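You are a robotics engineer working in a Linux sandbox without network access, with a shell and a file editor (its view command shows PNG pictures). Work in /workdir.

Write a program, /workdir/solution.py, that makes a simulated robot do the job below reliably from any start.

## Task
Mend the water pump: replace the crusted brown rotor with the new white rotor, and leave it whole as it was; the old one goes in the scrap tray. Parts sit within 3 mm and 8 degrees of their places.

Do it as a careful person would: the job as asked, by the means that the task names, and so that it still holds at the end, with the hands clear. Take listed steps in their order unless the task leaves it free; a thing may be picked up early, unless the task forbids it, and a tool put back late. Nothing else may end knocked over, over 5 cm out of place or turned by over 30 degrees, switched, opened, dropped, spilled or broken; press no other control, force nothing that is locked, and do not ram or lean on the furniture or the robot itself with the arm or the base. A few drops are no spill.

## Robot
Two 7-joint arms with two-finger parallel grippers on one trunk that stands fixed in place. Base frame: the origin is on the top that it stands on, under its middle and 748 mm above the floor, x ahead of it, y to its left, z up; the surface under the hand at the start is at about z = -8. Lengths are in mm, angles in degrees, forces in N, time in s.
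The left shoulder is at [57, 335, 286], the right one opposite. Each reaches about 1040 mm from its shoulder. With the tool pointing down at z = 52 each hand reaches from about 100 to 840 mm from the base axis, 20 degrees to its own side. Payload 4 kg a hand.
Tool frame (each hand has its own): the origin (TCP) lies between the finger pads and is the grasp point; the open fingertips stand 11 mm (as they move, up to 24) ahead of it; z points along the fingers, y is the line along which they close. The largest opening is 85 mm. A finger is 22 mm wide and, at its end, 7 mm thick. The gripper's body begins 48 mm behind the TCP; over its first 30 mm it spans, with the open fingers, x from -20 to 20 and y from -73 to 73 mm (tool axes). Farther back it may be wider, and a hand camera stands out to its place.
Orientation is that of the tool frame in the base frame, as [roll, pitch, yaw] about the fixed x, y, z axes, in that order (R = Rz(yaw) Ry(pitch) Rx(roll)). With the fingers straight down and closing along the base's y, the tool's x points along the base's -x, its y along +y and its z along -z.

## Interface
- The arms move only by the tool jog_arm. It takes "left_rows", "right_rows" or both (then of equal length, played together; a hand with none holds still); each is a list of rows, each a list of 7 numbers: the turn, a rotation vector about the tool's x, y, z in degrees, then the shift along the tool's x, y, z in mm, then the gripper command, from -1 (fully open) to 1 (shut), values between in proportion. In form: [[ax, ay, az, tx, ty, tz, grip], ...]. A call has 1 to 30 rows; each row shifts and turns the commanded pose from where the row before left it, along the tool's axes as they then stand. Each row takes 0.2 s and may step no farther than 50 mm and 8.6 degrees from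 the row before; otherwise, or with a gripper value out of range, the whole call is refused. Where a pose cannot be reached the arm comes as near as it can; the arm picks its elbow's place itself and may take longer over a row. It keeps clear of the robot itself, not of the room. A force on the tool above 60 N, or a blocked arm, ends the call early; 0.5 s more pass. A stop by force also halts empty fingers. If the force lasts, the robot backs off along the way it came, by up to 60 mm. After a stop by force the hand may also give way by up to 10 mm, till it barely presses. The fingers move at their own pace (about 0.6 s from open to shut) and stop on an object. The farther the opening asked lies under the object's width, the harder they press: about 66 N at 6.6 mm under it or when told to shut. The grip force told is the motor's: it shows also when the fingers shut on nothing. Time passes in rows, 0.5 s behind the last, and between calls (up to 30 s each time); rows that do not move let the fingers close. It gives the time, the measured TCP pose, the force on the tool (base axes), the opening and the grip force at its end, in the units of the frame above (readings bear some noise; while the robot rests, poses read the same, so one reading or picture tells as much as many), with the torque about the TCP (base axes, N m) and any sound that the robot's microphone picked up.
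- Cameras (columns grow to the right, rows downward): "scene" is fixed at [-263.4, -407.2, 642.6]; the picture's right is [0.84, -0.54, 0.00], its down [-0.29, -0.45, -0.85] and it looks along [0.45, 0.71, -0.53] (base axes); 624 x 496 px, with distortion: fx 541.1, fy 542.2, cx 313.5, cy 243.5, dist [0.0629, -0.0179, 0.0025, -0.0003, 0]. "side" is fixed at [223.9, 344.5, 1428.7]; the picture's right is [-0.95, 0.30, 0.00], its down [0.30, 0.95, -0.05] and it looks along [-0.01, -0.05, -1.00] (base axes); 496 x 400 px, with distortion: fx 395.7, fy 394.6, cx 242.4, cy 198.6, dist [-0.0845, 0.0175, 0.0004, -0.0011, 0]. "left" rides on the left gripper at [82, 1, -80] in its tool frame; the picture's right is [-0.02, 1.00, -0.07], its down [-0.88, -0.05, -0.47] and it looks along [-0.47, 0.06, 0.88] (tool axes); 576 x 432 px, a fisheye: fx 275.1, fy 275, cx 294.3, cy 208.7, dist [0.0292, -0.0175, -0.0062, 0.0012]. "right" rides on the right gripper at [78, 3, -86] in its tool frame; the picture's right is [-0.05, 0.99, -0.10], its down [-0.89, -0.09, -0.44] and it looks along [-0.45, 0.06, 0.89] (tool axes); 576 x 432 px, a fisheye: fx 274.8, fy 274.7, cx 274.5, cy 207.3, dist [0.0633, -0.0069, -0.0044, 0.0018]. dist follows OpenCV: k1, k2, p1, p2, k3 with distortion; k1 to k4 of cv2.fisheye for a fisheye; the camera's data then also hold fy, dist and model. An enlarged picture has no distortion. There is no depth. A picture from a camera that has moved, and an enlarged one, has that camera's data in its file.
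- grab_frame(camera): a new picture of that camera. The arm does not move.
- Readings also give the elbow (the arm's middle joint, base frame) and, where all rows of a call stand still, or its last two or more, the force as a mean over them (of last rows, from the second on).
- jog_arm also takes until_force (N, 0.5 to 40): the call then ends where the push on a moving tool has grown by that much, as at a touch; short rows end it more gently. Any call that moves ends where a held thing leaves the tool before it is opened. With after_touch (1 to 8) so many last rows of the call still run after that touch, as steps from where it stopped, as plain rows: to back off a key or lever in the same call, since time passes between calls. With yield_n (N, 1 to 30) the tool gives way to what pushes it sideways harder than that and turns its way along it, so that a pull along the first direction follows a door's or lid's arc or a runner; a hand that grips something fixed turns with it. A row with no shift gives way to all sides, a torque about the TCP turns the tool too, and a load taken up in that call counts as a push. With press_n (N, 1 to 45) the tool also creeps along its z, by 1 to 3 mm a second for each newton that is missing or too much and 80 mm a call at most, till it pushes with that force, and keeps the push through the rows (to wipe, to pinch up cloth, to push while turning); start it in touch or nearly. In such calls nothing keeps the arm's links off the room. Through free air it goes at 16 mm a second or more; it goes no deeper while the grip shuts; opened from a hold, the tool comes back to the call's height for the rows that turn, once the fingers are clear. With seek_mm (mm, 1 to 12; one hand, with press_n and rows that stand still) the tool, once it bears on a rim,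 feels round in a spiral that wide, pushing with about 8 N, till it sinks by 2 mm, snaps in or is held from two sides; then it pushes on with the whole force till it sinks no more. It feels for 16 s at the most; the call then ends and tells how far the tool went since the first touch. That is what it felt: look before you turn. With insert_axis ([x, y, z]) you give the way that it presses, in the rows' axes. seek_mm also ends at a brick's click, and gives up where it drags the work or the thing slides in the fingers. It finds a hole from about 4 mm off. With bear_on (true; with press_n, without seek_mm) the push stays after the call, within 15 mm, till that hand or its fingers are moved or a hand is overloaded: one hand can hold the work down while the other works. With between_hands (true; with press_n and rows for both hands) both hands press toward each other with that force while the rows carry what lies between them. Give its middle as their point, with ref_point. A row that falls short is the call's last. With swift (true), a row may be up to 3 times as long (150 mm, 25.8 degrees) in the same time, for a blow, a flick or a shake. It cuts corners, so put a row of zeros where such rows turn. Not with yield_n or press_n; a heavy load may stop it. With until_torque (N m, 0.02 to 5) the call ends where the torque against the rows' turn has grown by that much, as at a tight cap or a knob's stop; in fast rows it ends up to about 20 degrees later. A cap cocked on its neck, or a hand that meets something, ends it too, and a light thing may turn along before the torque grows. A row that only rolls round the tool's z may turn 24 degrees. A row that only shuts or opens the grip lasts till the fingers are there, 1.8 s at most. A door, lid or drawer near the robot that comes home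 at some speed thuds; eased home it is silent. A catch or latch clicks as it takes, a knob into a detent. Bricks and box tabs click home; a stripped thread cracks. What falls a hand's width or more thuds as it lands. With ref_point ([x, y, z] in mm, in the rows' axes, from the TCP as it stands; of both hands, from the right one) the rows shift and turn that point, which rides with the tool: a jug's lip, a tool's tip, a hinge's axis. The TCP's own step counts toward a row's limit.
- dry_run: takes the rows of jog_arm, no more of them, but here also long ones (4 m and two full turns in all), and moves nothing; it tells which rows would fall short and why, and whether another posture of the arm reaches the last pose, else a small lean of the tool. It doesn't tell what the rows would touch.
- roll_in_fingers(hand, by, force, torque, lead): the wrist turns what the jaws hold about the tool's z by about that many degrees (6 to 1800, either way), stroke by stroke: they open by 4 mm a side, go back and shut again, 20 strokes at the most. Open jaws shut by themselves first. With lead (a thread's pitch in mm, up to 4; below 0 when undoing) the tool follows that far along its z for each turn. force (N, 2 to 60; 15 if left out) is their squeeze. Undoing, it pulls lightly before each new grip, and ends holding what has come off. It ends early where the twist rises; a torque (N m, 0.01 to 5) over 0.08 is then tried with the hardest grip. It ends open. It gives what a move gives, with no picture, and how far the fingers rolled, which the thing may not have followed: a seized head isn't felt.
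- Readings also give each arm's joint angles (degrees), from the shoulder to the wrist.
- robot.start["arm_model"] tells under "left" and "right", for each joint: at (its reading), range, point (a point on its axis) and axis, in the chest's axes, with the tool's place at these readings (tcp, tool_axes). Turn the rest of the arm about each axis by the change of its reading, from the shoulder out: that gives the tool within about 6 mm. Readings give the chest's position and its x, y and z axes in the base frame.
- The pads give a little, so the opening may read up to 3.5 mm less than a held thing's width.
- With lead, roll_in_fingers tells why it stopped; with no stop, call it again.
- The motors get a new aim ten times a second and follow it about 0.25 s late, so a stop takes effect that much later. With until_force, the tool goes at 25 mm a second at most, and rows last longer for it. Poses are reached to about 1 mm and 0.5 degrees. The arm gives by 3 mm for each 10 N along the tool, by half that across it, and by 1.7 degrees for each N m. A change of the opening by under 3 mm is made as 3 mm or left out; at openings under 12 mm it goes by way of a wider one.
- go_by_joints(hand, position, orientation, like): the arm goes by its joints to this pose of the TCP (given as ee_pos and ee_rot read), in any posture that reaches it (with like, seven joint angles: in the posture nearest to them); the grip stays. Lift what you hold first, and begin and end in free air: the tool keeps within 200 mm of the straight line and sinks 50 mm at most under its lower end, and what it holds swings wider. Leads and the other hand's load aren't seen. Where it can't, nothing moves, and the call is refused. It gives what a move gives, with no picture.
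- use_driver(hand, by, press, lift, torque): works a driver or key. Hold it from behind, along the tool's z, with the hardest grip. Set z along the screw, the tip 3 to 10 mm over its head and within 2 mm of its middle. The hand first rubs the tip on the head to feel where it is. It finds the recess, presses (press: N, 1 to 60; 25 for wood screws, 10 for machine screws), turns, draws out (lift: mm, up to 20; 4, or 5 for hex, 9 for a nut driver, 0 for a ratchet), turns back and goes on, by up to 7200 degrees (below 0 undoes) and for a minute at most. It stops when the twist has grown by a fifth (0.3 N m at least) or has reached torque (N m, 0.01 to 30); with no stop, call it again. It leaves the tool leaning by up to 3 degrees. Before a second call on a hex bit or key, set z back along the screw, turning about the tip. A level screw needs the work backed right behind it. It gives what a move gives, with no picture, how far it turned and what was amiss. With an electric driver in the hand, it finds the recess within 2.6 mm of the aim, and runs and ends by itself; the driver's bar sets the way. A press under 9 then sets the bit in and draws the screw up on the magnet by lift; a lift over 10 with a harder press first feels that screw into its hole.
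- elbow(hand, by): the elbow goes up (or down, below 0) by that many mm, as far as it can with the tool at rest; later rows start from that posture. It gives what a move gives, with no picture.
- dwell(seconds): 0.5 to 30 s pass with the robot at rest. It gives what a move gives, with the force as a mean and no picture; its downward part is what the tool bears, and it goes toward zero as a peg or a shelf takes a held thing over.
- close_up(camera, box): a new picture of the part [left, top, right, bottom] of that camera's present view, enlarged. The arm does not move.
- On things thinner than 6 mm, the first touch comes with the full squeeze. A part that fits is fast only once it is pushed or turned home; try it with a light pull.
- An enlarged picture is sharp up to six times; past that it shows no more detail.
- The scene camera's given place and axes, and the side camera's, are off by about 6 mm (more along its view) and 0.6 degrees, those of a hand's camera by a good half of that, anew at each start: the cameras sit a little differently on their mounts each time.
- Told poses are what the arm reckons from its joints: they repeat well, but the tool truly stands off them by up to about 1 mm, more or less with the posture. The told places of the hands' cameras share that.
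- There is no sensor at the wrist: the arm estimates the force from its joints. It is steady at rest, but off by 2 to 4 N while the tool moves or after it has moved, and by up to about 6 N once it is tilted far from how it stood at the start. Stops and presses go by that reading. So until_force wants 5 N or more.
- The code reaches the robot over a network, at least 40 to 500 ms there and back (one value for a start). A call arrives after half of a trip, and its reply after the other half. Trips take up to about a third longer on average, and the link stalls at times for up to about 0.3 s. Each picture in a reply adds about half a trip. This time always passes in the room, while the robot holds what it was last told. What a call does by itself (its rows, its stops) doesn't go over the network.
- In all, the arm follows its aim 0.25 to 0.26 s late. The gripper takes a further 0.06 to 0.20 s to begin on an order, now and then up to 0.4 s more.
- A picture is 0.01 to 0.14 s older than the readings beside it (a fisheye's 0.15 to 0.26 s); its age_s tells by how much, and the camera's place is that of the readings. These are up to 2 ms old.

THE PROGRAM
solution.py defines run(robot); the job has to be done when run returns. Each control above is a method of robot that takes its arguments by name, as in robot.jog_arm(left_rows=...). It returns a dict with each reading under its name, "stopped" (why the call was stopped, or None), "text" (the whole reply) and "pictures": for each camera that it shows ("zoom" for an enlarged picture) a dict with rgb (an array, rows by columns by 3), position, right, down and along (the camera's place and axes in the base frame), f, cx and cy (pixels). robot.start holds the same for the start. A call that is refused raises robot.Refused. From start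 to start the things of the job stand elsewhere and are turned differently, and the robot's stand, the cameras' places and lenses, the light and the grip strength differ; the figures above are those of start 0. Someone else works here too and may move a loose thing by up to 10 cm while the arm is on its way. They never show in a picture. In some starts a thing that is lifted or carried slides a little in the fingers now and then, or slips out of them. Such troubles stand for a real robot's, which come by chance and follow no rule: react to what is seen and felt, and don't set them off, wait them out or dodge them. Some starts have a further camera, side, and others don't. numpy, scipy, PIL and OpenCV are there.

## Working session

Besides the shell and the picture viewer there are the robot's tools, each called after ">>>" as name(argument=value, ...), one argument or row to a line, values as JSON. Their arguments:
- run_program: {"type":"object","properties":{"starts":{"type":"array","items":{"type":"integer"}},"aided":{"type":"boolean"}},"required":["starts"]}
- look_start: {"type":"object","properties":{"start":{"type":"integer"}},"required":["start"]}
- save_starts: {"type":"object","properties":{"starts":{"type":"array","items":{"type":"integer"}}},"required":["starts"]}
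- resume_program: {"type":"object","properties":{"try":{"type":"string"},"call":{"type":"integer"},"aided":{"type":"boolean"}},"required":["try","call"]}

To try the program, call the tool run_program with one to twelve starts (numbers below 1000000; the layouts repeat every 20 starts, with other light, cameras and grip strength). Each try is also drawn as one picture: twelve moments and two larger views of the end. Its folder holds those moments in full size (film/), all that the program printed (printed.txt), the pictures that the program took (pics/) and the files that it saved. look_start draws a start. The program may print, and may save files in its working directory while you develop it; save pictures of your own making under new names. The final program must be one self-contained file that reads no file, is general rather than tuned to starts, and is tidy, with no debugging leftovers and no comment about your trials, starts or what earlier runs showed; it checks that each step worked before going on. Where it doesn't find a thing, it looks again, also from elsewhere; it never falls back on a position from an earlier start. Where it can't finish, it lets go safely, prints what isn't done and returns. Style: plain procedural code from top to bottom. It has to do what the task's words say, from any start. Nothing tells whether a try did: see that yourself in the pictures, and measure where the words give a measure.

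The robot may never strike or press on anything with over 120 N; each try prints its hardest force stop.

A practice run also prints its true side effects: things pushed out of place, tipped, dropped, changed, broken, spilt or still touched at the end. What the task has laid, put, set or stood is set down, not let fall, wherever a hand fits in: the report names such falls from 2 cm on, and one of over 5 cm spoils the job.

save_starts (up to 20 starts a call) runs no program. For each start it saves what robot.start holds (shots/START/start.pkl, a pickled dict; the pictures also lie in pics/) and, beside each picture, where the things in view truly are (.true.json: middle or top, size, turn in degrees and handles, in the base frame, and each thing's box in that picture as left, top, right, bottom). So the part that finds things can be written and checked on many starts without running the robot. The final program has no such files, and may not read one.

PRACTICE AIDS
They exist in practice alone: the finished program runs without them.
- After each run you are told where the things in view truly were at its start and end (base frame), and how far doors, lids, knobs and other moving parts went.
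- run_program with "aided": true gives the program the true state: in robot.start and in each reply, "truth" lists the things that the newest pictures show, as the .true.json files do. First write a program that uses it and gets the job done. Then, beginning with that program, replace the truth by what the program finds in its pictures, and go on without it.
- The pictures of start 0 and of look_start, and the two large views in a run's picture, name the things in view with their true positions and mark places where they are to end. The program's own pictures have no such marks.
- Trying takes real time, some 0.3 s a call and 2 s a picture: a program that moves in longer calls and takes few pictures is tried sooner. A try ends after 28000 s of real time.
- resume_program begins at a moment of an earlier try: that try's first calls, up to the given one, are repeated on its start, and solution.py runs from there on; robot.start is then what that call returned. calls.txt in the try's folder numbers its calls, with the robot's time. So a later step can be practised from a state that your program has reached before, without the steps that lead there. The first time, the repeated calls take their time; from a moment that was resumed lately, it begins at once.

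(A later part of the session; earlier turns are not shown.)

View /workdir/runs/040_start326/film.png

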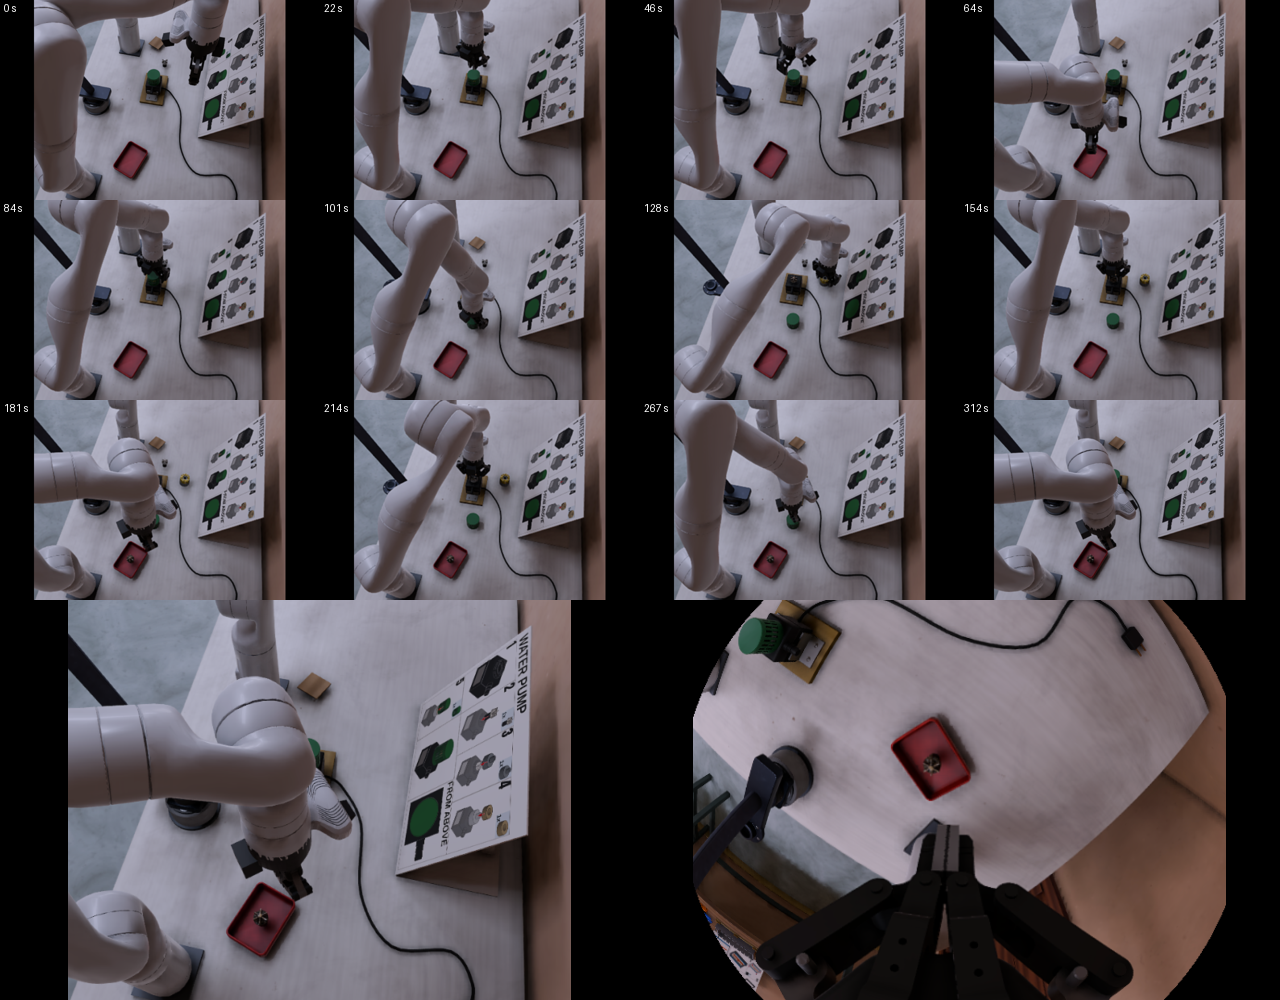

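View /workdir/runs/040_start329/film.png

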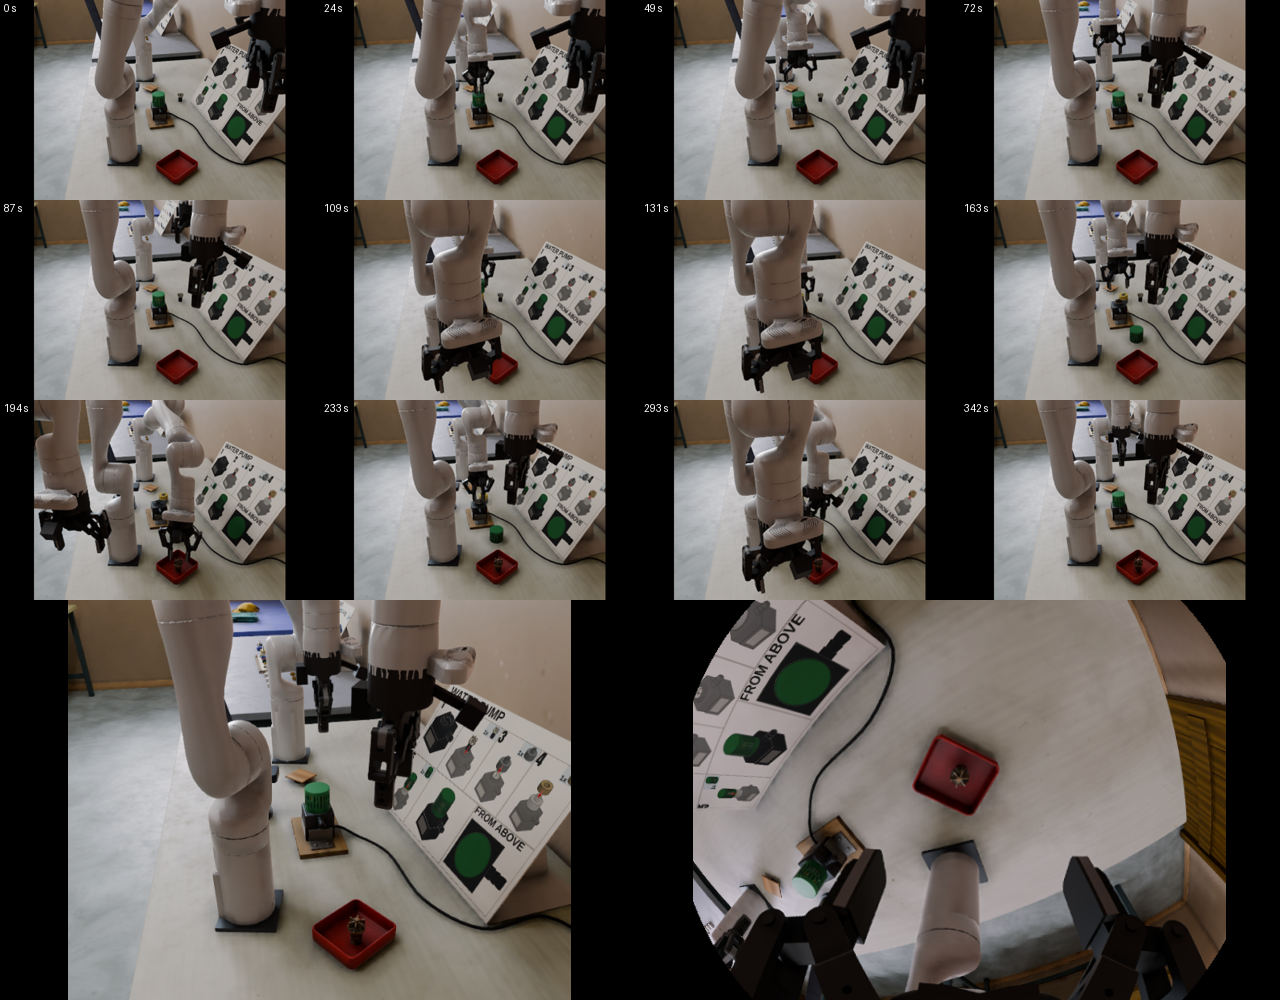

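View /workdir/runs/040_start320/film.png

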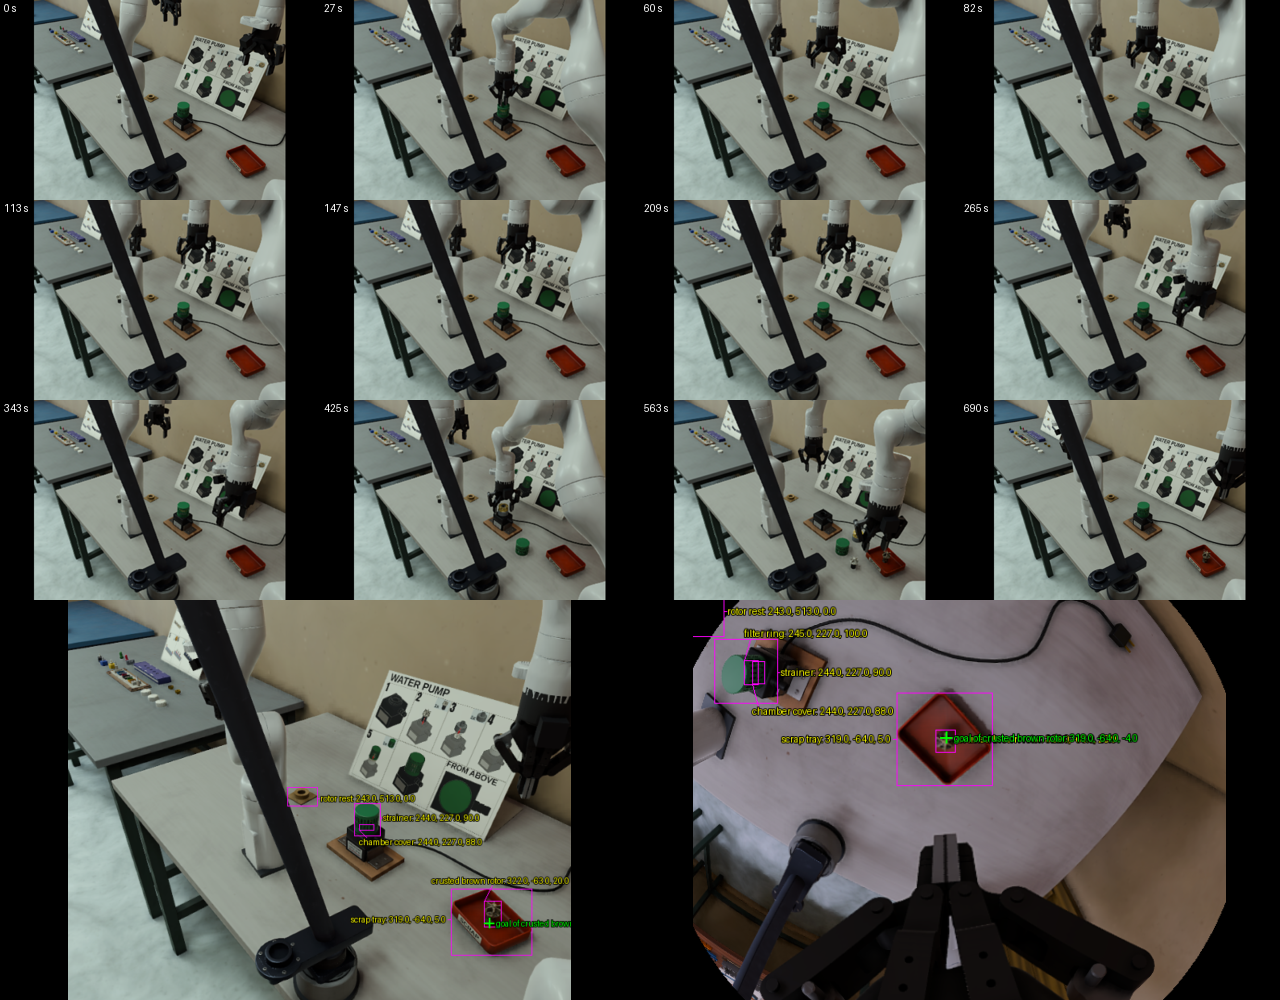

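>>> run_program(
  starts=[332,333,334,335,336,337,338,339,340,341,342,343],
)

```text
start 332: the program ran to its end; ended at 344 s after 215 calls; force stops 0; side effects: none; picture: runs/041_start332/film.png
truly, at the start (base frame, mm): new white rotor middle [113.0, 168.0, 16.0], turned 178.0 degrees; filter ring middle [185.0, 130.0, 100.0], turned -76.0 degrees; chamber cover middle [185.0, 130.0, 88.0], turned -76.0 degrees; strainer middle [185.0, 130.0, 90.0], turned -76.0 degrees; pump scrap top [256.0, -206.0, -4.0], turned -85.0 degrees; pump leaflet middle [492.0, 253.0, 124.0], turned -80.0 degrees; scrap tray middle [256.0, -206.0, 5.0], turned -85.0 degrees
truly, at the end (base frame, mm): new white rotor middle [184.0, 130.0, 66.0], turned -132.0 degrees; filter ring middle [185.0, 130.0, 100.0], turned -75.0 degrees; chamber cover middle [185.0, 130.0, 88.0], turned -75.0 degrees; strainer middle [185.0, 130.0, 90.0], turned -76.0 degrees; crusted brown rotor middle [253.0, -212.0, 20.0], turned -80.0 degrees; pump scrap top [256.0, -206.0, -4.0], turned -85.0 degrees; scrap tray middle [256.0, -206.0, 5.0], turned -85.0 degrees; rotor rest middle [59.0, 483.0, 0.0], turned -126.0 degrees; pump leaflet middle [492.0, 253.0, 124.0], turned -80.0 degrees
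The pump is mended and the old rotor is in the scrap tray.

start 333: the program ran to its end; ended at 416 s after 241 calls; force stops 0; side effects: none; picture: runs/041_start333/film.png
truly, at the start (base frame, mm): new white rotor middle [85.0, 223.0, 21.0], turned 78.0 degrees; filter ring middle [165.0, 140.0, 106.0], turned -76.0 degrees; chamber cover middle [165.0, 140.0, 94.0], turned -76.0 degrees; strainer middle [165.0, 140.0, 96.0], turned -76.0 degrees; pump scrap top [182.0, -52.0, 1.0], turned -90.0 degrees; pump leaflet middle [410.0, 312.0, 124.0], turned -61.0 degrees; scrap tray middle [182.0, -52.0, 11.0], turned -90.0 degrees
truly, at the end (base frame, mm): new white rotor middle [165.0, 139.0, 71.0], turned 45.0 degrees; filter ring middle [165.0, 140.0, 106.0], turned -77.0 degrees; chamber cover middle [165.0, 140.0, 94.0], turned -77.0 degrees; strainer middle [165.0, 140.0, 96.0], turned -77.0 degrees; crusted brown rotor middle [183.0, -50.0, 25.0], turned -120.0 degrees; pump scrap top [182.0, -52.0, 1.0], turned -90.0 degrees; rotor rest middle [114.0, 490.0, 5.0], turned -127.0 degrees; scrap tray middle [182.0, -52.0, 11.0], turned -90.0 degrees; pump leaflet middle [410.0, 312.0, 124.0], turned -61.0 degrees
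The pump is mended and the old rotor is in the scrap tray.

start 334: the program ran to its end; ended at 1608 s after 444 calls; force stops 0; side effects: none; picture: runs/041_start334/film.png
truly, at the start (base frame, mm): new white rotor middle [16.0, 144.0, 18.0], turned 104.0 degrees; filter ring middle [241.0, -169.0, 102.0], turned -54.0 degrees; chamber cover middle [241.0, -169.0, 90.0], turned -54.0 degrees; strainer middle [241.0, -169.0, 92.0], turned -54.0 degrees; pump scrap top [353.0, -383.0, -2.0], turned -77.0 degrees; pump leaflet middle [531.0, -63.0, 127.0], turned -46.0 degrees; scrap tray middle [353.0, -383.0, 8.0], turned -77.0 degrees
truly, at the end (base frame, mm): 
The pump is mended and the old rotor is in the scrap tray.

start 335: the program ran to its end; ended at 451 s after 284 calls; force stops 0; side effects: none; picture: runs/041_start335/film.png
truly, at the start (base frame, mm): new white rotor middle [140.0, 222.0, 19.0], turned 31.0 degrees; filter ring middle [239.0, 26.0, 103.0], turned -76.0 degrees; chamber cover middle [239.0, 26.0, 91.0], turned -76.0 degrees; strainer middle [239.0, 26.0, 93.0], turned -76.0 degrees; pump scrap top [255.0, -273.0, -2.0], turned -67.0 degrees; pump leaflet middle [528.0, 37.0, 133.0], turned -66.0 degrees; scrap tray middle [255.0, -273.0, 8.0], turned -67.0 degrees
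truly, at the end (base frame, mm): new white rotor middle [239.0, 26.0, 69.0], turned 107.0 degrees; filter ring middle [238.0, 25.0, 103.0], turned -76.0 degrees; chamber cover middle [239.0, 26.0, 91.0], turned -70.0 degrees; strainer middle [239.0, 26.0, 93.0], turned -76.0 degrees; crusted brown rotor middle [258.0, -274.0, 11.0], turned 17.0 degrees; pump scrap top [256.0, -276.0, -2.0], turned -67.0 degrees; scrap tray middle [256.0, -276.0, 8.0], turned -67.0 degrees; pump leaflet middle [528.0, 37.0, 133.0], turned -66.0 degrees
The pump is mended and the old rotor is in the scrap tray.

start 336: the program ran to its end; ended at 494 s after 253 calls; force stops 0; side effects: none; picture: runs/041_start336/film.png
truly, at the start (base frame, mm): new white rotor middle [296.0, 255.0, 21.0], turned -148.0 degrees; filter ring middle [194.0, 90.0, 105.0], turned -89.0 degrees; chamber cover middle [194.0, 90.0, 93.0], turned -89.0 degrees; strainer middle [194.0, 90.0, 95.0], turned -89.0 degrees; pump scrap top [102.0, -174.0, 1.0], turned -104.0 degrees; pump leaflet middle [538.0, 127.0, 120.0], turned -89.0 degrees; rotor rest middle [212.0, 428.0, 5.0], turned -74.0 degrees
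truly, at the end (base frame, mm): new white rotor middle [195.0, 90.0, 71.0], turned -149.0 degrees; filter ring middle [194.0, 91.0, 105.0], turned -90.0 degrees; chamber cover middle [194.0, 90.0, 93.0], turned -90.0 degrees; strainer middle [194.0, 90.0, 95.0], turned -90.0 degrees; crusted brown rotor middle [102.0, -172.0, 25.0], turned -140.0 degrees; pump scrap top [102.0, -174.0, 1.0], turned -104.0 degrees; scrap tray middle [102.0, -174.0, 11.0], turned -104.0 degrees
The pump is mended and the old rotor is in the scrap tray.

start 337: the program ran to its end; ended at 462 s after 298 calls; force stops 0; side effects: none; picture: runs/041_start337/film.png
truly, at the start (base frame, mm): 
truly, at the end (base frame, mm): 
The pump is mended and the old rotor is in the scrap tray.

start 338: the program ran to its end; ended at 314 s after 198 calls; force stops 0; side effects: none; picture: runs/041_start338/film.png
truly, at the start (base frame, mm): 
truly, at the end (base frame, mm): 
The pump is mended and the old rotor is in the scrap tray.

start 339: the program ran to its end; ended at 280 s after 194 calls; force stops 0; side effects: none; picture: runs/041_start339/film.png
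truly, at the start (base frame, mm): 
truly, at the end (base frame, mm): 
The pump is mended and the old rotor is in the scrap tray.

start 340: the program ran to its end; ended at 429 s after 266 calls; force stops 0; side effects: none; picture: runs/041_start340/film.png
truly, at the start (base frame, mm): new white rotor middle [86.0, 566.0, 16.0], turned 37.0 degrees; filter ring middle [244.0, 227.0, 100.0], turned -83.0 degrees; chamber cover middle [244.0, 227.0, 88.0], turned -83.0 degrees; strainer middle [244.0, 227.0, 90.0], turned -83.0 degrees; pump scrap top [319.0, -64.0, -4.0], turned -98.0 degrees; scrap tray middle [319.0, -64.0, 5.0], turned -98.0 degrees; rotor rest middle [243.0, 513.0, 0.0], turned -77.0 degrees; pump leaflet middle [556.0, 346.0, 130.0], turned -78.0 degrees
truly, at the end (base frame, mm): new white rotor middle [245.0, 228.0, 66.0], turned -81.0 degrees; filter ring middle [244.0, 227.0, 100.0], turned -87.0 degrees; chamber cover middle [244.0, 227.0, 88.0], turned -89.0 degrees; strainer middle [244.0, 227.0, 90.0], turned -83.0 degrees; crusted brown rotor middle [322.0, -64.0, 20.0], turned -140.0 degrees; pump scrap top [319.0, -64.0, -4.0], turned -98.0 degrees; rotor rest middle [243.0, 513.0, 0.0], turned -77.0 degrees; scrap tray middle [319.0, -64.0, 5.0], turned -98.0 degrees
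The pump is mended and the old rotor is in the scrap tray.

start 341: the program ran to its end; ended at 412 s after 257 calls; force stops 0; side effects: none; picture: runs/041_start341/film.png
truly, at the start (base frame, mm): new white rotor middle [165.0, 297.0, 21.0], turned -136.0 degrees; filter ring middle [274.0, 106.0, 105.0], turned -101.0 degrees; strainer middle [274.0, 106.0, 95.0], turned -101.0 degrees; pump scrap top [122.0, -123.0, 1.0], turned -71.0 degrees; pump leaflet middle [545.0, 52.0, 126.0], turned -99.0 degrees; rotor rest middle [347.0, 389.0, 5.0], turned -103.0 degrees
truly, at the end (base frame, mm): new white rotor middle [274.0, 107.0, 71.0], turned -42.0 degrees; filter ring middle [274.0, 106.0, 105.0], turned -101.0 degrees; chamber cover middle [274.0, 106.0, 93.0], turned -101.0 degrees; strainer middle [274.0, 106.0, 95.0], turned -101.0 degrees; crusted brown rotor middle [118.0, -129.0, 25.0], turned -100.0 degrees; pump scrap top [122.0, -123.0, 1.0], turned -71.0 degrees; scrap tray middle [122.0, -123.0, 11.0], turned -71.0 degrees; rotor rest middle [347.0, 389.0, 5.0], turned -103.0 degrees
The pump is mended and the old rotor is in the scrap tray.

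start 342: the program ran to its end; ended at 355 s after 215 calls; force stops 0; side effects: none; picture: runs/041_start342/film.png
truly, at the start (base frame, mm): new white rotor middle [188.0, 296.0, 22.0], turned 156.0 degrees; filter ring middle [209.0, 118.0, 106.0], turned -89.0 degrees; chamber cover middle [209.0, 118.0, 94.0], turned -89.0 degrees; strainer middle [209.0, 118.0, 96.0], turned -89.0 degrees; pump scrap top [206.0, -155.0, 2.0], turned -78.0 degrees; pump leaflet middle [496.0, 53.0, 131.0], turned -82.0 degrees; scrap tray middle [206.0, -155.0, 13.0], turned -78.0 degrees; rotor rest middle [224.0, 459.0, 6.0], turned -89.0 degrees
truly, at the end (base frame, mm): new white rotor middle [209.0, 118.0, 72.0], turned -150.0 degrees; filter ring middle [209.0, 118.0, 106.0], turned -90.0 degrees; chamber cover middle [209.0, 118.0, 94.0], turned -90.0 degrees; strainer middle [209.0, 118.0, 96.0], turned -92.0 degrees; crusted brown rotor middle [202.0, -159.0, 26.0], turned -120.0 degrees; pump scrap top [206.0, -155.0, 2.0], turned -78.0 degrees; rotor rest middle [224.0, 459.0, 6.0], turned -89.0 degrees; scrap tray middle [206.0, -155.0, 13.0], turned -78.0 degrees; pump leaflet middle [496.0, 53.0, 131.0], turned -82.0 degrees
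The pump is mended and the old rotor is in the scrap tray.

start 343: the program ran to its end; ended at 312 s after 199 calls; force stops 0; side effects: none; picture: runs/041_start343/film.png
truly, at the start (base frame, mm): new white rotor middle [247.0, 204.0, 17.0], turned 140.0 degrees; filter ring middle [211.0, 98.0, 101.0], turned -97.0 degrees; chamber cover middle [211.0, 98.0, 89.0], turned -97.0 degrees; strainer middle [211.0, 98.0, 91.0], turned -97.0 degrees; pump scrap top [220.0, -134.0, -3.0], turned -78.0 degrees; pump leaflet middle [494.0, 125.0, 137.0], turned -90.0 degrees; scrap tray middle [220.0, -134.0, 6.0], turned -78.0 degrees
truly, at the end (base frame, mm): new white rotor middle [210.0, 97.0, 67.0], turned 144.0 degrees; filter ring middle [211.0, 98.0, 101.0], turned -96.0 degrees; chamber cover middle [211.0, 98.0, 89.0], turned -96.0 degrees; strainer middle [211.0, 98.0, 91.0], turned -96.0 degrees; crusted brown rotor middle [220.0, -134.0, 21.0], turned -180.0 degrees; pump scrap top [220.0, -134.0, -3.0], turned -78.0 degrees; scrap tray middle [220.0, -134.0, 6.0], turned -78.0 degrees; rotor rest middle [197.0, 427.0, 1.0], turned -126.0 degrees; pump leaflet middle [494.0, 125.0, 137.0], turned -90.0 degrees
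The pump is mended and the old rotor is in the scrap tray.
```

```bash
cd /workdir && sed -n 620,1200p solution.py
```

```text
        across = between(up, down, long_way=long_way)
        if via is not middle:
            turning = make_pose([*via, height], across[(len(across) - 1) // 2][:3, :3])
            across = between(up, turning) + between(turning, down)
        return between(start, up) + across + between(down, target)

    heights = sorted({max(lowest, min(lowest + z, HIGH)) for z in (0, 30, 60, 100, 160)})
    for choice in itertools.product(vias, (False, True)):
        yield from itertools.islice(filter(clear, (arch(*choice, height) for height in heights)), 1)
    yield from filter(clear, [between(start, target)])


def go_along(job, hand, way):
    """Move along a way; where the tool swings far, stop now and then to mind the elbow."""
    stages = 1 + int(np.linalg.norm(way[-1][:3, 2] - way[0][:3, 2]) / 0.3)
    for stage, poses in enumerate(np.array_split(np.array(way + way[-1:]), stages)):
        if stage:
            tuck_elbow(job, hand, 50)
        jog(job, hand, between(job.aim[hand], poses[0]) + list(poses[1:]))
    settle(job, hand, way[-1], 2.5)


def follow(job, hand, target, onward=()):
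    """Go to the target by a way from which the arm can also go onward; tells whether there was one."""
    if apart(job.aim[hand], tool_pose(job, hand))[0] > 3:
        job.aim[hand] = tool_pose(job, hand)
    tuck_elbow(job, hand, 60 if hand in job.held else 15)
    tail = [pose for a, b in zip([target, *onward], onward) for pose in between(a, b)]
    for way in ways(job, hand, target):
        if not within_joints(job, hand, way + tail):
            continue
        verdict = rehearse(job, hand, way + tail)
        if "no clear posture" in verdict:
            break
        if "fall short" not in verdict:
            go_along(job, hand, way)
            return True
    return False


def arm_bearing(job, hand, place):
    return bearing(place[:2] - job.shoulder[hand][:2])


def untwist(job, hand, pose):
    """Go by the joints to a pose in free air, with the arm in one upright plane; tells whether it could."""
    (elbow,), (wrist,) = arm_joints(job, hand, pose[None])
    _, (bend,), (roll,) = arm_posture(job, hand, [pose])
    way, sign = bearing(wrist), job.roll_sign[hand]
    upper, fore = (bearing((link @ turned(z=way))[::-2]) for link in (elbow, wrist - elbow))
    try:
        call(job, "go_by_joints", hand=hand, position=pose[:3, 3].tolist(),
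             orientation=Rotation.from_matrix(pose[:3, :3]).as_euler("xyz", degrees=True).tolist(),
             like=np.array([sign * way, upper, 0, fore - upper, 0, bend, sign * roll]).tolist())
    except Mishap:
        return False
    job.aim[hand] = tool_pose(job, hand)
    return True


def tuck_elbow(job, hand, slack):
    """Bring back an elbow that has wandered aside by more than the slack."""
    pose = job.aim[hand]
    twist = abs(job.readings[hand + "_joint angles"][2])
    aside = np.linalg.norm(elbow_at(job, hand, pose) - job.readings[hand + "_elbow"])
    if twist > 50:
        move(job, hand, shifted(pose, z=max(0, CRUISE - 60 - pose[2, 3])))
        untwist(job, hand, job.aim[hand])
    elif max(twist - 15, aside) > slack and clearance(job, [pose], carried_balls(job, hand)) > 10 + twist / 3:
        untwist(job, hand, pose)


def draw_in(job, hand):
    """Bring a hand from where it hangs at the start toward its shoulder."""
    if hand not in job.drawn_in:
        job.drawn_in.add(hand)
        way = arm_bearing(job, hand, job.aim[hand][:, 3])
        place = job.shoulder[hand] + 310 * turned(z=way)[:, 0]
        pose = pointing_down([*place[:2], HIGH], way + np.clip(wrist_roll(job, hand), -120, 120))
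        if not untwist(job, hand, pose):
            follow(job, hand, pose)


def from_arm(job, hand, target, place):
    """Level distance of a place from the arm when that reaches to the target."""
    wrist = apply(target, [0, 0, -HAND_LENGTH])
    arm = np.vstack([np.linspace(job.shoulder[hand], wrist, 20), target[:3, 3]])
    return np.linalg.norm(arm[:, :2] - place[:2], axis=1).min()


def beyond_table(job, pose):
    """How far the hand stands out over what isn't known to be open table."""
    return on_map(job.beyond, apply(pose, hand_balls(85)[:, :3])).max()


def folded(job, hand, way, roll, out=FOLDED):
    """The tool pose of an arm that points a way, drawn in toward its shoulder."""
    return pointing_down([*(job.shoulder[hand] + out * turned(z=way)[:, 0])[:2], CRUISE], way + np.clip(roll, -80, 80))


def swing(job, hand, target):
    """Where the way to a target passes close by the shoulder, turn the empty arm toward it folded."""
    ends = job.aim[hand][:2, 3], target[:2, 3]
    way, new_way = (arm_bearing(job, hand, end) for end in ends)
    closest = np.linalg.norm(np.linspace(*ends, 20) - job.shoulder[hand][:2], axis=1).min()
    if hand in job.held or abs(wrap(new_way - way)) < 25 or closest > FOLDED + 60:
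        return
    before = folded(job, hand, way, wrist_roll(job, hand))
    after = folded(job, hand, new_way, arm_posture(job, hand, [target])[2][0])
    if apart(job.aim[hand], before)[0] < 30 or follow(job, hand, before):
        untwist(job, hand, after)


def make_room(job, hand, target):
    """Take the other arm aside if it is near where this hand is going; tells whether it is out of the way."""
    def room(place):
        return from_arm(job, hand, target, place)

    idle = other(hand)
    elbow_clear = room(job.readings[idle + "_elbow"]) > min(230, room(job.shoulder[idle]) - 30)
    if elbow_clear and room(job.aim[idle][:, 3]) > 270:
        return True
    draw_in(job, idle)
    choices = []
    for out, way in itertools.product(FOLDED + np.array([0, 60, 110]), range(-100, 101, 10)):
        pose = folded(job, idle, way, wrist_roll(job, idle), out)
        crowding = (max(0, 370 - room(pose[:, 3])) + 2 * max(0, 240 - room(elbow_at(job, idle, pose)))
                    + 2 * max(0, 150 - np.linalg.norm(pose[:2, 3])))
        overhang = beyond_table(job, pose)
        if out == FOLDED or overhang < -15:
            choices.append((crowding + 0.3 * max(0, overhang) + 0.1 * apart(job.aim[idle], pose)[0], pose))
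    for _, pose in sorted(choices, key=first)[:4]:
        swing(job, idle, pose)
        if apart(job.aim[idle], pose)[0] < 30 or follow(job, idle, pose):
            break
    return room(job.aim[idle][:, 3]) > 200


def travel(job, hand, target, onward=()):
    """Take a hand to a target, from which it can go onward; tells whether it could."""
    draw_in(job, hand)
    if not make_room(job, hand, target):
        return False
    swing(job, hand, target)
    return follow(job, hand, target, onward)


def other(hand):
    return HANDS[1 - HANDS.index(hand)]


# ---------------------------------------------------------------- taking pictures

def calibrated(job, hand):
    return job.mount[hand].any()


def as_mounted(job, hand, picture):
    return dict(remounted(picture, job.mount[hand]), tool=tool_pose(job, hand), opening=gap(job, hand))


def mountings(job, hand, picture):
    """A picture, if there is one, with its camera at each place where it may sit."""
    depths = (0,) if calibrated(job, hand) else (-7, 0, 7)
    return [remounted(picture, [0, 0, depth, 0, 0, 0]) for depth in depths if picture]


def hand_camera(job, hand, tool):
    """The data of a hand's camera with the tool at a pose."""
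    lens = job.lens[hand]
    carried = tool @ np.linalg.inv(lens["tool"])
    right, down, along = (carried[:3, :3] @ camera_axes(lens)).T
    return remounted(dict(lens, position=apply(carried, lens["position"]), right=right, down=down, along=along),
                     job.mount[hand])


def wide_picture(job, hand):
    return as_mounted(job, hand, call(job, "grab_frame", camera=hand)["pictures"][hand])


def zoom(job, name, camera, place, radius):
    """A camera's enlarged picture of what lies round a place."""
    pixel = project(camera, place)
    half = max(radius * camera["f"] / np.linalg.norm(place - camera["position"]), 36)
    box = np.clip([pixel - half, pixel + half], 0, camera["rgb"].shape[1::-1]).astype(int).ravel().tolist()
    return call(job, "close_up", camera=name, box=box)["pictures"]["zoom"]


def close_picture(job, hand, place, radius):
    """A hand's enlarged picture of a place, or None where that is out of view."""
    camera = hand_camera(job, hand, tool_pose(job, hand))
    if not in_frame(camera, project(camera, place), 6):
        return None
    return with_edges(as_mounted(job, hand, zoom(job, hand, camera, place, radius)))


# ---------------------------------------------------------------- mapping the table

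def depth_in(mask):
    return cv2.distanceTransform(mask.astype(np.uint8), cv2.DIST_L2, 5).clip(0, 1000) * CELL


def grown(mask, radius):
    return depth_in(~mask) <= radius


def opened(mask, radius):
    return grown(depth_in(mask) > radius, radius)


def closed(mask, radius):
    return depth_in(grown(mask, radius)) > radius


def peaks(layer, least, spacing):
    """Places where a layer of the map is highest, the highest first."""
    layer = layer.astype(float)
    while layer.max() > least:
        place = MAP[np.unravel_index(np.argmax(layer), layer.shape)]
        layer[np.linalg.norm(MAP - place, axis=2) < spacing] = least
        yield place


def blobs(mask, least, most):
    """The places covered by each patch of the mask whose area lies in a range, the largest first."""
    _, labels, stats, _ = cv2.connectedComponentsWithStats(mask.astype(np.uint8), connectivity=4)
    areas = stats[:, cv2.CC_STAT_AREA] * CELL ** 2
    return [labels == i for i in np.argsort(-areas) if i and least <= areas[i] <= most]


def patches(mask, least, most=np.inf):
    return sum(blobs(mask, least, most), np.zeros(mask.shape)) > 0


def top_view(job, picture, height=0):
    """The picture laid on the map at a height: colours as log ratios to the table's, and where it shows any."""
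    points = np.dstack([MAP, np.full(MAP.shape[:2], job.table + height)])
    pixels = project(picture, points)
    shown = in_frame(picture, pixels, 2)
    if "tool" in picture:
        rays = (points - picture["position"]) @ picture["tool"][:3, :3]
        shown &= rays[..., 0] > -0.55 * rays[..., 2]
    colours = sample(np.log(picture["rgb"].astype(np.float32) + 8), pixels)
    near = np.linalg.norm(MAP[shown] - [200, 0], axis=1)
    return colours - np.median(colours[shown][near <= np.percentile(near, 45)], axis=0), shown


def hidden_by(job, picture, things, margin=0):
    """The part of the map that blocks hide from a camera."""
    mask = np.zeros(MAP.shape[:2], np.uint8)
    foot, height = np.array(picture["position"][:2]), picture["position"][2] - job.table
    a = np.radians(np.arange(5, 360, 10))
    circle = np.c_[np.cos(a), np.sin(a)]
    for x, y, yaw, length, width, rounding, top in things:
        rim = (np.sign(circle) * [length, width] + circle * (rounding + margin)) @ turned(z=yaw)[:2, :2].T + [x, y]
        corners = np.vstack([rim, foot + (rim - foot) * height / max(height - top, 0.05 * height)])
        cv2.fillConvexPoly(mask, cv2.convexHull(np.rint((corners - MAP_CORNER) / CELL).astype(np.int32)[:, ::-1]), 1)
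    return mask > 0


def bare_table(tint, shown, known=False):
    """Where a top view shows the plain table; small plain patches count only if they adjoin known table."""
    smooth = cv2.GaussianBlur(tint, (0, 0), 1.0)
    rough = cv2.morphologyEx(smooth, cv2.MORPH_GRADIENT, np.ones((3, 3))).max(2) > 0.11
    plain = opened(shown & ~rough & (np.ptp(smooth, axis=2) < 0.22) & (smooth.mean(2) > -0.9), 6)
    return plain & patches(plain | (known & (depth_in(shown) < 8)), 110 ** 2)


def chart(job, picture):
    """Enter in the map what a wide picture shows besides the known things."""
    tint, shown = top_view(job, picture)
    bare = bare_table(tint, shown, job.seen & (job.beyond < 0))
    hidden = hidden_by(job, picture, blocks(job), 8)
    job.seen |= bare & ~hidden
    shown = depth_in(shown) > 8
    job.charted |= shown
    job.clutter = np.where(shown, ~bare, job.clutter) & ~hidden
    bulky = patches(closed(opened(job.clutter, 10), 30), 90 ** 2)
    table = job.charted & ~grown(bulky, 20)
    table = next(iter(blobs(table, 0, np.inf)), table)
    job.beyond = depth_in(~table) - depth_in(table)
    depth = depth_in(job.clutter)
    small_things = np.where(depth > 5, depth.clip(0, 18), -200)
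    job.relief = np.where(job.beyond > 0, np.minimum(1.4 * job.beyond, TALLEST), small_things)
    return shown & ~bare & ~hidden_by(job, picture, blocks(job), 2)


def green_places(job, pictures):
    """Where the strainer on the pump may be, the likeliest first."""
    votes = np.zeros(MAP.shape[:2], np.float32)
    for picture in pictures:
        tint, shown = top_view(job, picture, STRAINER["seat"] + 28)
        green = shown & (tint[..., 1] - tint[..., ::2].max(2) > 0.2)
        for patch in blobs(closed(green, 6), 28 ** 2, 110 ** 2):
            votes += np.exp(-(np.linalg.norm(MAP - MAP[patch].mean(0), axis=2) / 25) ** 2)
    return list(peaks(np.tanh(votes) * np.exp(-MAP[..., 0].clip(250) / 250), 0.1, 50))


def tray_in(job, picture):
    """The red tray's middle, yaw, half length and half width, or None."""
    tint, shown = top_view(job, picture, 27)
    redness, yellowness = tint[..., 0] - tint[..., 1], tint[..., 1] - tint[..., 2]
    red = shown & (redness > 0.55) & (yellowness < 0.5 * redness)
    for patch in blobs(closed(red, 6), 80 ** 2, 135 ** 2):
        (x, y), size, yaw = cv2.minAreaRect(MAP[patch].astype(np.float32))
        if 75 < min(size) and max(size) < 160:
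            return x, y, yaw, size[0] / 2, size[1] / 2
    return None


def pump_yaw(job, picture, place):
    """The way that the pump's spout points, from the outline of its board and the dark spout."""
    covered = ~bare_table(*top_view(job, picture))
    light = top_view(job, picture, 58)[0].max(2)

    def score(yaw):
        board = hidden_by(job, picture, [(*place, yaw, *PUMP_BLOCKS[0][3:])], 5)
        spout = place + np.outer(np.arange(40, 60), turned(z=yaw)[:2, 0])
        return covered[board].mean() - 0.02 * on_map(light, spout).mean()

    return max(range(-180, 180, 3), key=score)


# ---------------------------------------------------------------- finding things

def view_poses(job, hand, place, height, yaw):
    """Tool poses from which the hand's camera sees a place, the handiest first."""
    def cost(choice):
        offset, turn = choice
        out = np.linalg.norm(place[:2] + offset - job.shoulder[hand][:2])
        return np.linalg.norm(offset) + 0.9 * abs(turn) + 2.5 * max(0, 270 - out)

    offsets = [np.zeros(2)] + [out * turned(z=way)[:2, 0] for out in (60, 130, 220) for way in range(0, 360, 45)]
    for offset, turn in sorted(itertools.product(offsets, range(-180, 180, 30)), key=cost):
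        pose = pointing_down(place + [*offset, height], yaw + turn)
        camera = hand_camera(job, hand, pose)
        ray = (place - camera["position"]) @ pose[:3, :3]
        overhang = np.interp(np.linalg.norm(camera["position"][:2]), [450, 570], [45, -25])    # far out may be a wall
        if (ray[0] + 0.52 * ray[2] > 0.33 * (height - 100) and in_frame(camera, project(camera, place), 60)
                and in_reach(job, hand, [pose], 25) and from_arm(job, hand, pose, np.zeros(2)) > 70 and pose[0, 3] > -60
                and beyond_table(job, pose) < overhang and clearance(job, [pose], hand_balls(85)) > 12):
            yield pose


def look_at(job, hand, place, height, yaw=None):
    """Take a hand to where its camera sees a place; tells whether it could."""
    if yaw is None:
        yaw = arm_bearing(job, hand, place)
    poses = view_poses(job, hand, np.array(place, float), height, yaw)
    return any(travel(job, hand, pose) for pose in itertools.islice(poses, 5))


def within_arms(job):
    """The part of the map that the hands can work on."""
    reach = np.min([np.linalg.norm(MAP - shoulder[:2], axis=2) for shoulder in job.shoulder.values()], axis=0)
    return (reach < 700) & (MAP[..., 0] > -100)


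def lookouts(job, place):
    """The empty hands, the one that is better placed to look at a place first."""
    def cost(hand):
        out = np.linalg.norm(job.shoulder[hand][:2] - place)
        cramped = out < 230 and calibrated(job, other(hand))
        return 4 * (out > 720) + 2 * cramped + 2 * len(job.bumps[hand]) + (hand != job.main)

    return sorted((hand for hand in HANDS if hand not in job.held), key=cost)


def send_lookout(job, place, height):
    """Take an empty hand to where its camera sees a place; gives that hand, or None."""
    return next((hand for hand in lookouts(job, place[:2]) if look_at(job, hand, place, height)), None)


def roam(job, near, others=()):
    """Take a camera over some places, then over what it hasn't shown yet, the nearest first.
    Yields the hand that looks and its wide picture."""
    unseen = np.exp(-np.linalg.norm(MAP - near, axis=2) / 200) * within_arms(job)
    unseen *= np.all([beside(block, MAP) > 20 for block in blocks(job)], axis=0)
    places = itertools.chain([near], others)
    for _ in range(18):
        unseen *= (job.beyond < 0) | ~job.charted
        place = next(places, next(peaks(cv2.GaussianBlur(unseen, (0, 0), 25), -1, 1)))
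        unseen[np.linalg.norm(MAP - place, axis=2) < 90] *= 0.2
        hand = send_lookout(job, np.r_[place, job.table], 310)
        if hand:
            picture = wide_picture(job, hand)
            shown = (depth_in(top_view(job, picture)[1]) > 35) & ~hidden_by(job, picture, blocks(job), 20)
            unseen[shown & (np.linalg.norm(MAP - picture["position"][:2], axis=2) < 280)] *= 0.05
            yield hand, picture


def spun(name, pose):
    """The pose at the turns about the part's axis that look different."""
    spins = (0, 10, -10, 20, -20, 30) if "vanes" in PARTS[name] else (0,)
    return [pose @ make_pose(0, turned(z=spin)) for spin in spins]


def sight(job, hand, name, pose, span, rise=0, tips=()):
    """Fit a part near a pose to a new picture; it may be off in height by rise, and perhaps tipped about
    the fingers' closing line by one of the tips. Gives (match, pose)."""
    part = visible(job, name)
    picture = close_picture(job, hand, middle_of(part, pose), np.hypot(part["radius"], part["height"] / 2) + span + 3)
    starts = [shifted(start, z=z) for start in spun(name, pose) for z in range(-rise, rise + 1, 3)]
    fit = best_fit(part, starts, picture, span, (rise, 0))
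    if tips and fit[0] < 0.9:
        x, y, z = tool_pose(job, hand)[:3, :3].T
        starts = [nudged(part, fit[1] if fit[0] > FOUND else pose, np.r_[0, 0, 0, tip * y]) for tip in tips]
        tipped = best_fit(part, starts, picture, span, (5, 5), np.array([x, z]))
        if tipped[0] > fit[0] + 0.06 and max(apart(tipped[1], fit[1])) > 1.3:
            return tipped
    return fit


def visible(job, name):
    """The part without the edges that the pump hides while the part is in it."""
    part = PARTS[name]
    if name in job.fitted and "vanes" in part:
        return dict(part, tubes=part["tubes"][1:], rims=part["rims"][2:])
    return part


def calibrate(job, hand, name, pose):
    """Find how the hand's camera sits on its bracket, from several views of a part at a known height."""
    part, views = PARTS[name], []
    place, way = middle_of(part, pose), arm_bearing(job, hand, pose[:, 3])
    turn = np.copysign(100, wrap(yaw_and_swing(job.aim[hand])[0] - way))
    for height, aside, yaw in ((90, 0, way + turn), (170, 70, way), (90, 0, way - turn), (90, 0, way)):
        if look_at(job, hand, place + aside * turned(z=way + 180)[:, 0], height, yaw):
            score, seen = sight(job, hand, name, pose, 18, 15)
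            if score > FOUND:
                views.append((hand_camera(job, hand, tool_pose(job, hand)), middle_of(part, seen)))
    if len(views) < 2:
        raise Mishap(f"the {name} isn't where it seemed to be")

    def misses(x):
        errors = [x[:6] / [4, 4, 8, 0.4, 0.4, 0.4]]
        for camera, seen in views:
            true = remounted(camera, x[:6])
            errors.append(((place + [*x[6:], 0] - true["position"]) @ camera_axes(true)
                           - (seen - camera["position"]) @ camera_axes(camera)) / 0.4)
        return np.concatenate(errors)

    x = least_squares(misses, np.zeros(8), loss="soft_l1").x
    job.mount[hand] = x[:6]
    return shifted(pose, *x[6:])


def touch_top(job, hand, pose):
    """The height of the strainer's top, by a light touch with shut fingers."""
    top = pointing_down(apply(pose, [0, 0, STRAINER["height"] + fingertip(12)]), yaw_and_swing(job.aim[hand])[0])
    set_opening(job, hand, 12)
    touched = travel(job, hand, shifted(top, z=26)) and move(job, hand, shifted(top, z=-20), 1.6, until_force=6)
    height = tool_pose(job, hand)[2, 3] - fingertip(12)
    move(job, hand, shifted(job.aim[hand], z=40))
    set_opening(job, hand, 85)
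    if not touched:
        raise Mishap("the pump isn't where it seemed to be")
    return height


def hand_for(job, place):
    return min(HANDS, key=lambda hand: abs(np.linalg.norm(job.shoulder[hand][:2] - place[:2]) - 500))


def spot_pump(job):
    """The rough pose of the green strainer on the pump."""
    fixed = [picture for camera, picture in job.robot.start["pictures"].items() if camera not in HANDS]
    guesses = green_places(job, fixed + list(job.lens.values()))[:2] or [job.aim[job.main][:2, 3]]
    job.main, job.pump = hand_for(job, guesses[0]), None
    for hand, picture in roam(job, guesses[0], guesses[1:]):
        job.tray = tray_in(job, picture) or job.tray
        for place in green_places(job, [picture])[:3]:
            score, pose = sight(job, hand, "strainer", make_pose([*place, job.table + STRAINER["seat"]]), 24, 24)
            if score > FOUND:
                job.pump = make_pose(pose[:3, 3], turned(z=pump_yaw(job, picture, pose[:2, 3])))
                chart(job, picture)
                return pose
        chart(job, picture)
    raise Missing("the pump is nowhere to be seen")


def find_pump(job):
    """Find the pump's exact place, and with it the table's height."""
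    pose, seat = spot_pump(job), STRAINER["seat"]
    job.main = hand_for(job, pose[:, 3])
    for height in (260, 130):
        if not look_at(job, job.main, pose[:3, 3], height):
            raise Mishap("the pump is out of reach")
        score, pose = sight(job, job.main, "strainer", pose, 18, 15)
        if score < FOUND:
            raise Mishap("the pump isn't where it seemed to be")
    job.table = touch_top(job, job.main, pose) - seat - STRAINER["height"]
    place = calibrate(job, job.main, "strainer", make_pose([*pose[:2, 3], job.table + seat]))[:2, 3]
    look_at(job, job.main, [*place, job.table], 310)
    picture = wide_picture(job, job.main)
    job.pump = make_pose([*place, job.table], turned(z=pump_yaw(job, picture, place)))
    chart(job, picture)


def find_tray(job):
    near = job.pump[:2, 3] if job.tray is None else np.array(job.tray[:2])
    for _, picture in roam(job, near):
        tray = tray_in(job, picture)
        job.tray = tray or job.tray
        chart(job, picture)
        if tray:
            return
    raise Missing("the scrap tray is nowhere to be seen")


def resting(name, place, turn):
    """The pose of a part that rests, so turned, with its middle over a place."""
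    part = PARTS[name]
    low = min(z * turn[2, 2] - radius * np.hypot(*turn[:2, 2]) for radius, z in [(0, 0), *part["rims"]])
    return make_pose(place - np.r_[turn[:2, 2] * part["height"] / 2, low], turn)


def looks_like(name, pose, picture):
    """Whether the picture shows a part's colours where the pose puts it."""
    part, a = PARTS[name], np.arange(24) * np.pi / 12
    points = [np.c_[0.7 * radius * np.cos(a), 0.7 * radius * np.sin(a), np.full(24, z)]
              for _, radius, low, high in part["tubes"][3 * ("halves" in part):] for z in np.arange(low + 1, high, 2)]
    pixels, scale = project(picture, apply(pose, points)), pixels_per_mm(picture, pose[:3, 3])
    colours = np.log(picture["rgb"].astype(np.float32) + 25)
    fine, coarse = (sample(cv2.GaussianBlur(colours, (0, 0), blur * scale), pixels) for blur in (0.6, 1.2))
    look = np.r_[np.median(-np.diff(fine), axis=(0, 1)), np.median(abs((fine - coarse) @ [1, 0, -1]))]
    return bool(np.all((LOOKS[name][0] <= look) & (look <= LOOKS[name][1])))


def plausible(job, name, fit, picture):
    """The fit of a strayed part, with no match if its colours are wrong or another part is known to be there."""
    score, pose = fit
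    if name not in job.last_seen or score < 0.4:
        return fit
    taken = any(np.linalg.norm(middle_of(PARTS[part], place) - middle_of(PARTS[name], pose)) < 12
                for part, place in job.loose.items())
    return score * (not taken and looks_like(name, pose, picture)), pose


def identify(job, picture, name, place):
    """Fit a part, standing or lying near a place, to a picture. Gives (match, pose)."""
    part, standing = PARTS[name], resting(name, place, turned(z=job.facing.get(name, 0)))
    fits = [best_fit(part, spun(name, standing), picture, 21, (1, 0))]
    may_lean = name in job.last_seen and place[2] < job.table + 2 * BOARD
    for tilt in part["rests"] + (part.get("leans", []) if may_lean else []):
        if fits[-1][0] > SURE:
            break
        headings = np.arange(0, 360, 5 / np.sin(np.radians(tilt)) if tilt < 180 else 360)
        poses = [resting(name, place, turned(z=heading) @ turned(y=tilt)) for heading in headings]
        play = (1, 3 * (tilt < 180))
        fits.append(best_fit(part, spun(name, best_fit(part, poses, picture, 21, play)[1]), picture, 2, play))
    fits = [plausible(job, name, fit, picture) for fit in fits]
    return max(fits, key=first)


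def nooks(job, picture):
    """Places in the tray and close round the pump, which a picture shows but the map doesn't."""
    x, y, yaw, length, width = job.tray
    tray = make_pose([x, y, job.table], turned(z=yaw))
    corners = np.array([[a, b, 1] for a in (-1, 1) for b in (-1, 1)])
    quarter = [(55, 22, BOARD), (19, 44, BOARD), (82, 21, 0), (21, 62, 0), (62, 60, 0)]
    places = np.vstack([apply(tray, corners * [0.4 * length, 0.4 * width, TRAY_FLOOR]),
                        *(apply(job.pump, corners * place) for place in quarter)])
    hidden = hidden_by(job, picture, [(*job.pump[:2, 3], bearing(job.pump[:, 0]), *PUMP_BLOCKS[1][3:])])
    tops = {80, *(PARTS[name]["seat"] + PARTS[name]["height"] for name in job.fitted[:1])}
    return [*places[on_map(top_view(job, picture)[1] & ~hidden, places)], *(apply(job.pump, [0, 0, z]) for z in tops)]


def footing(job, picture, name, spot):
    """The place on the table under a part that covers a spot of the map."""
    eye = np.array(picture["position"])
    return np.r_[spot + (eye[:2] - spot) * PARTS[name]["radius"] / (eye[2] - job.table), job.table]


def likely_places(job, picture, name, tried):
    """Where in a wide picture a loose part may be, the likeliest first."""
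    def rated(odds, place):
        return (odds + 0.02 * np.linalg.norm(place[:2] - near)
                + 8 * sum(np.linalg.norm((place - old) * [1, 1, 1.8]) < 25 for old in tried), place)

    near, radius = job.last_seen.get(name, job.pump[:2, 3]), PARTS[name]["radius"]
```

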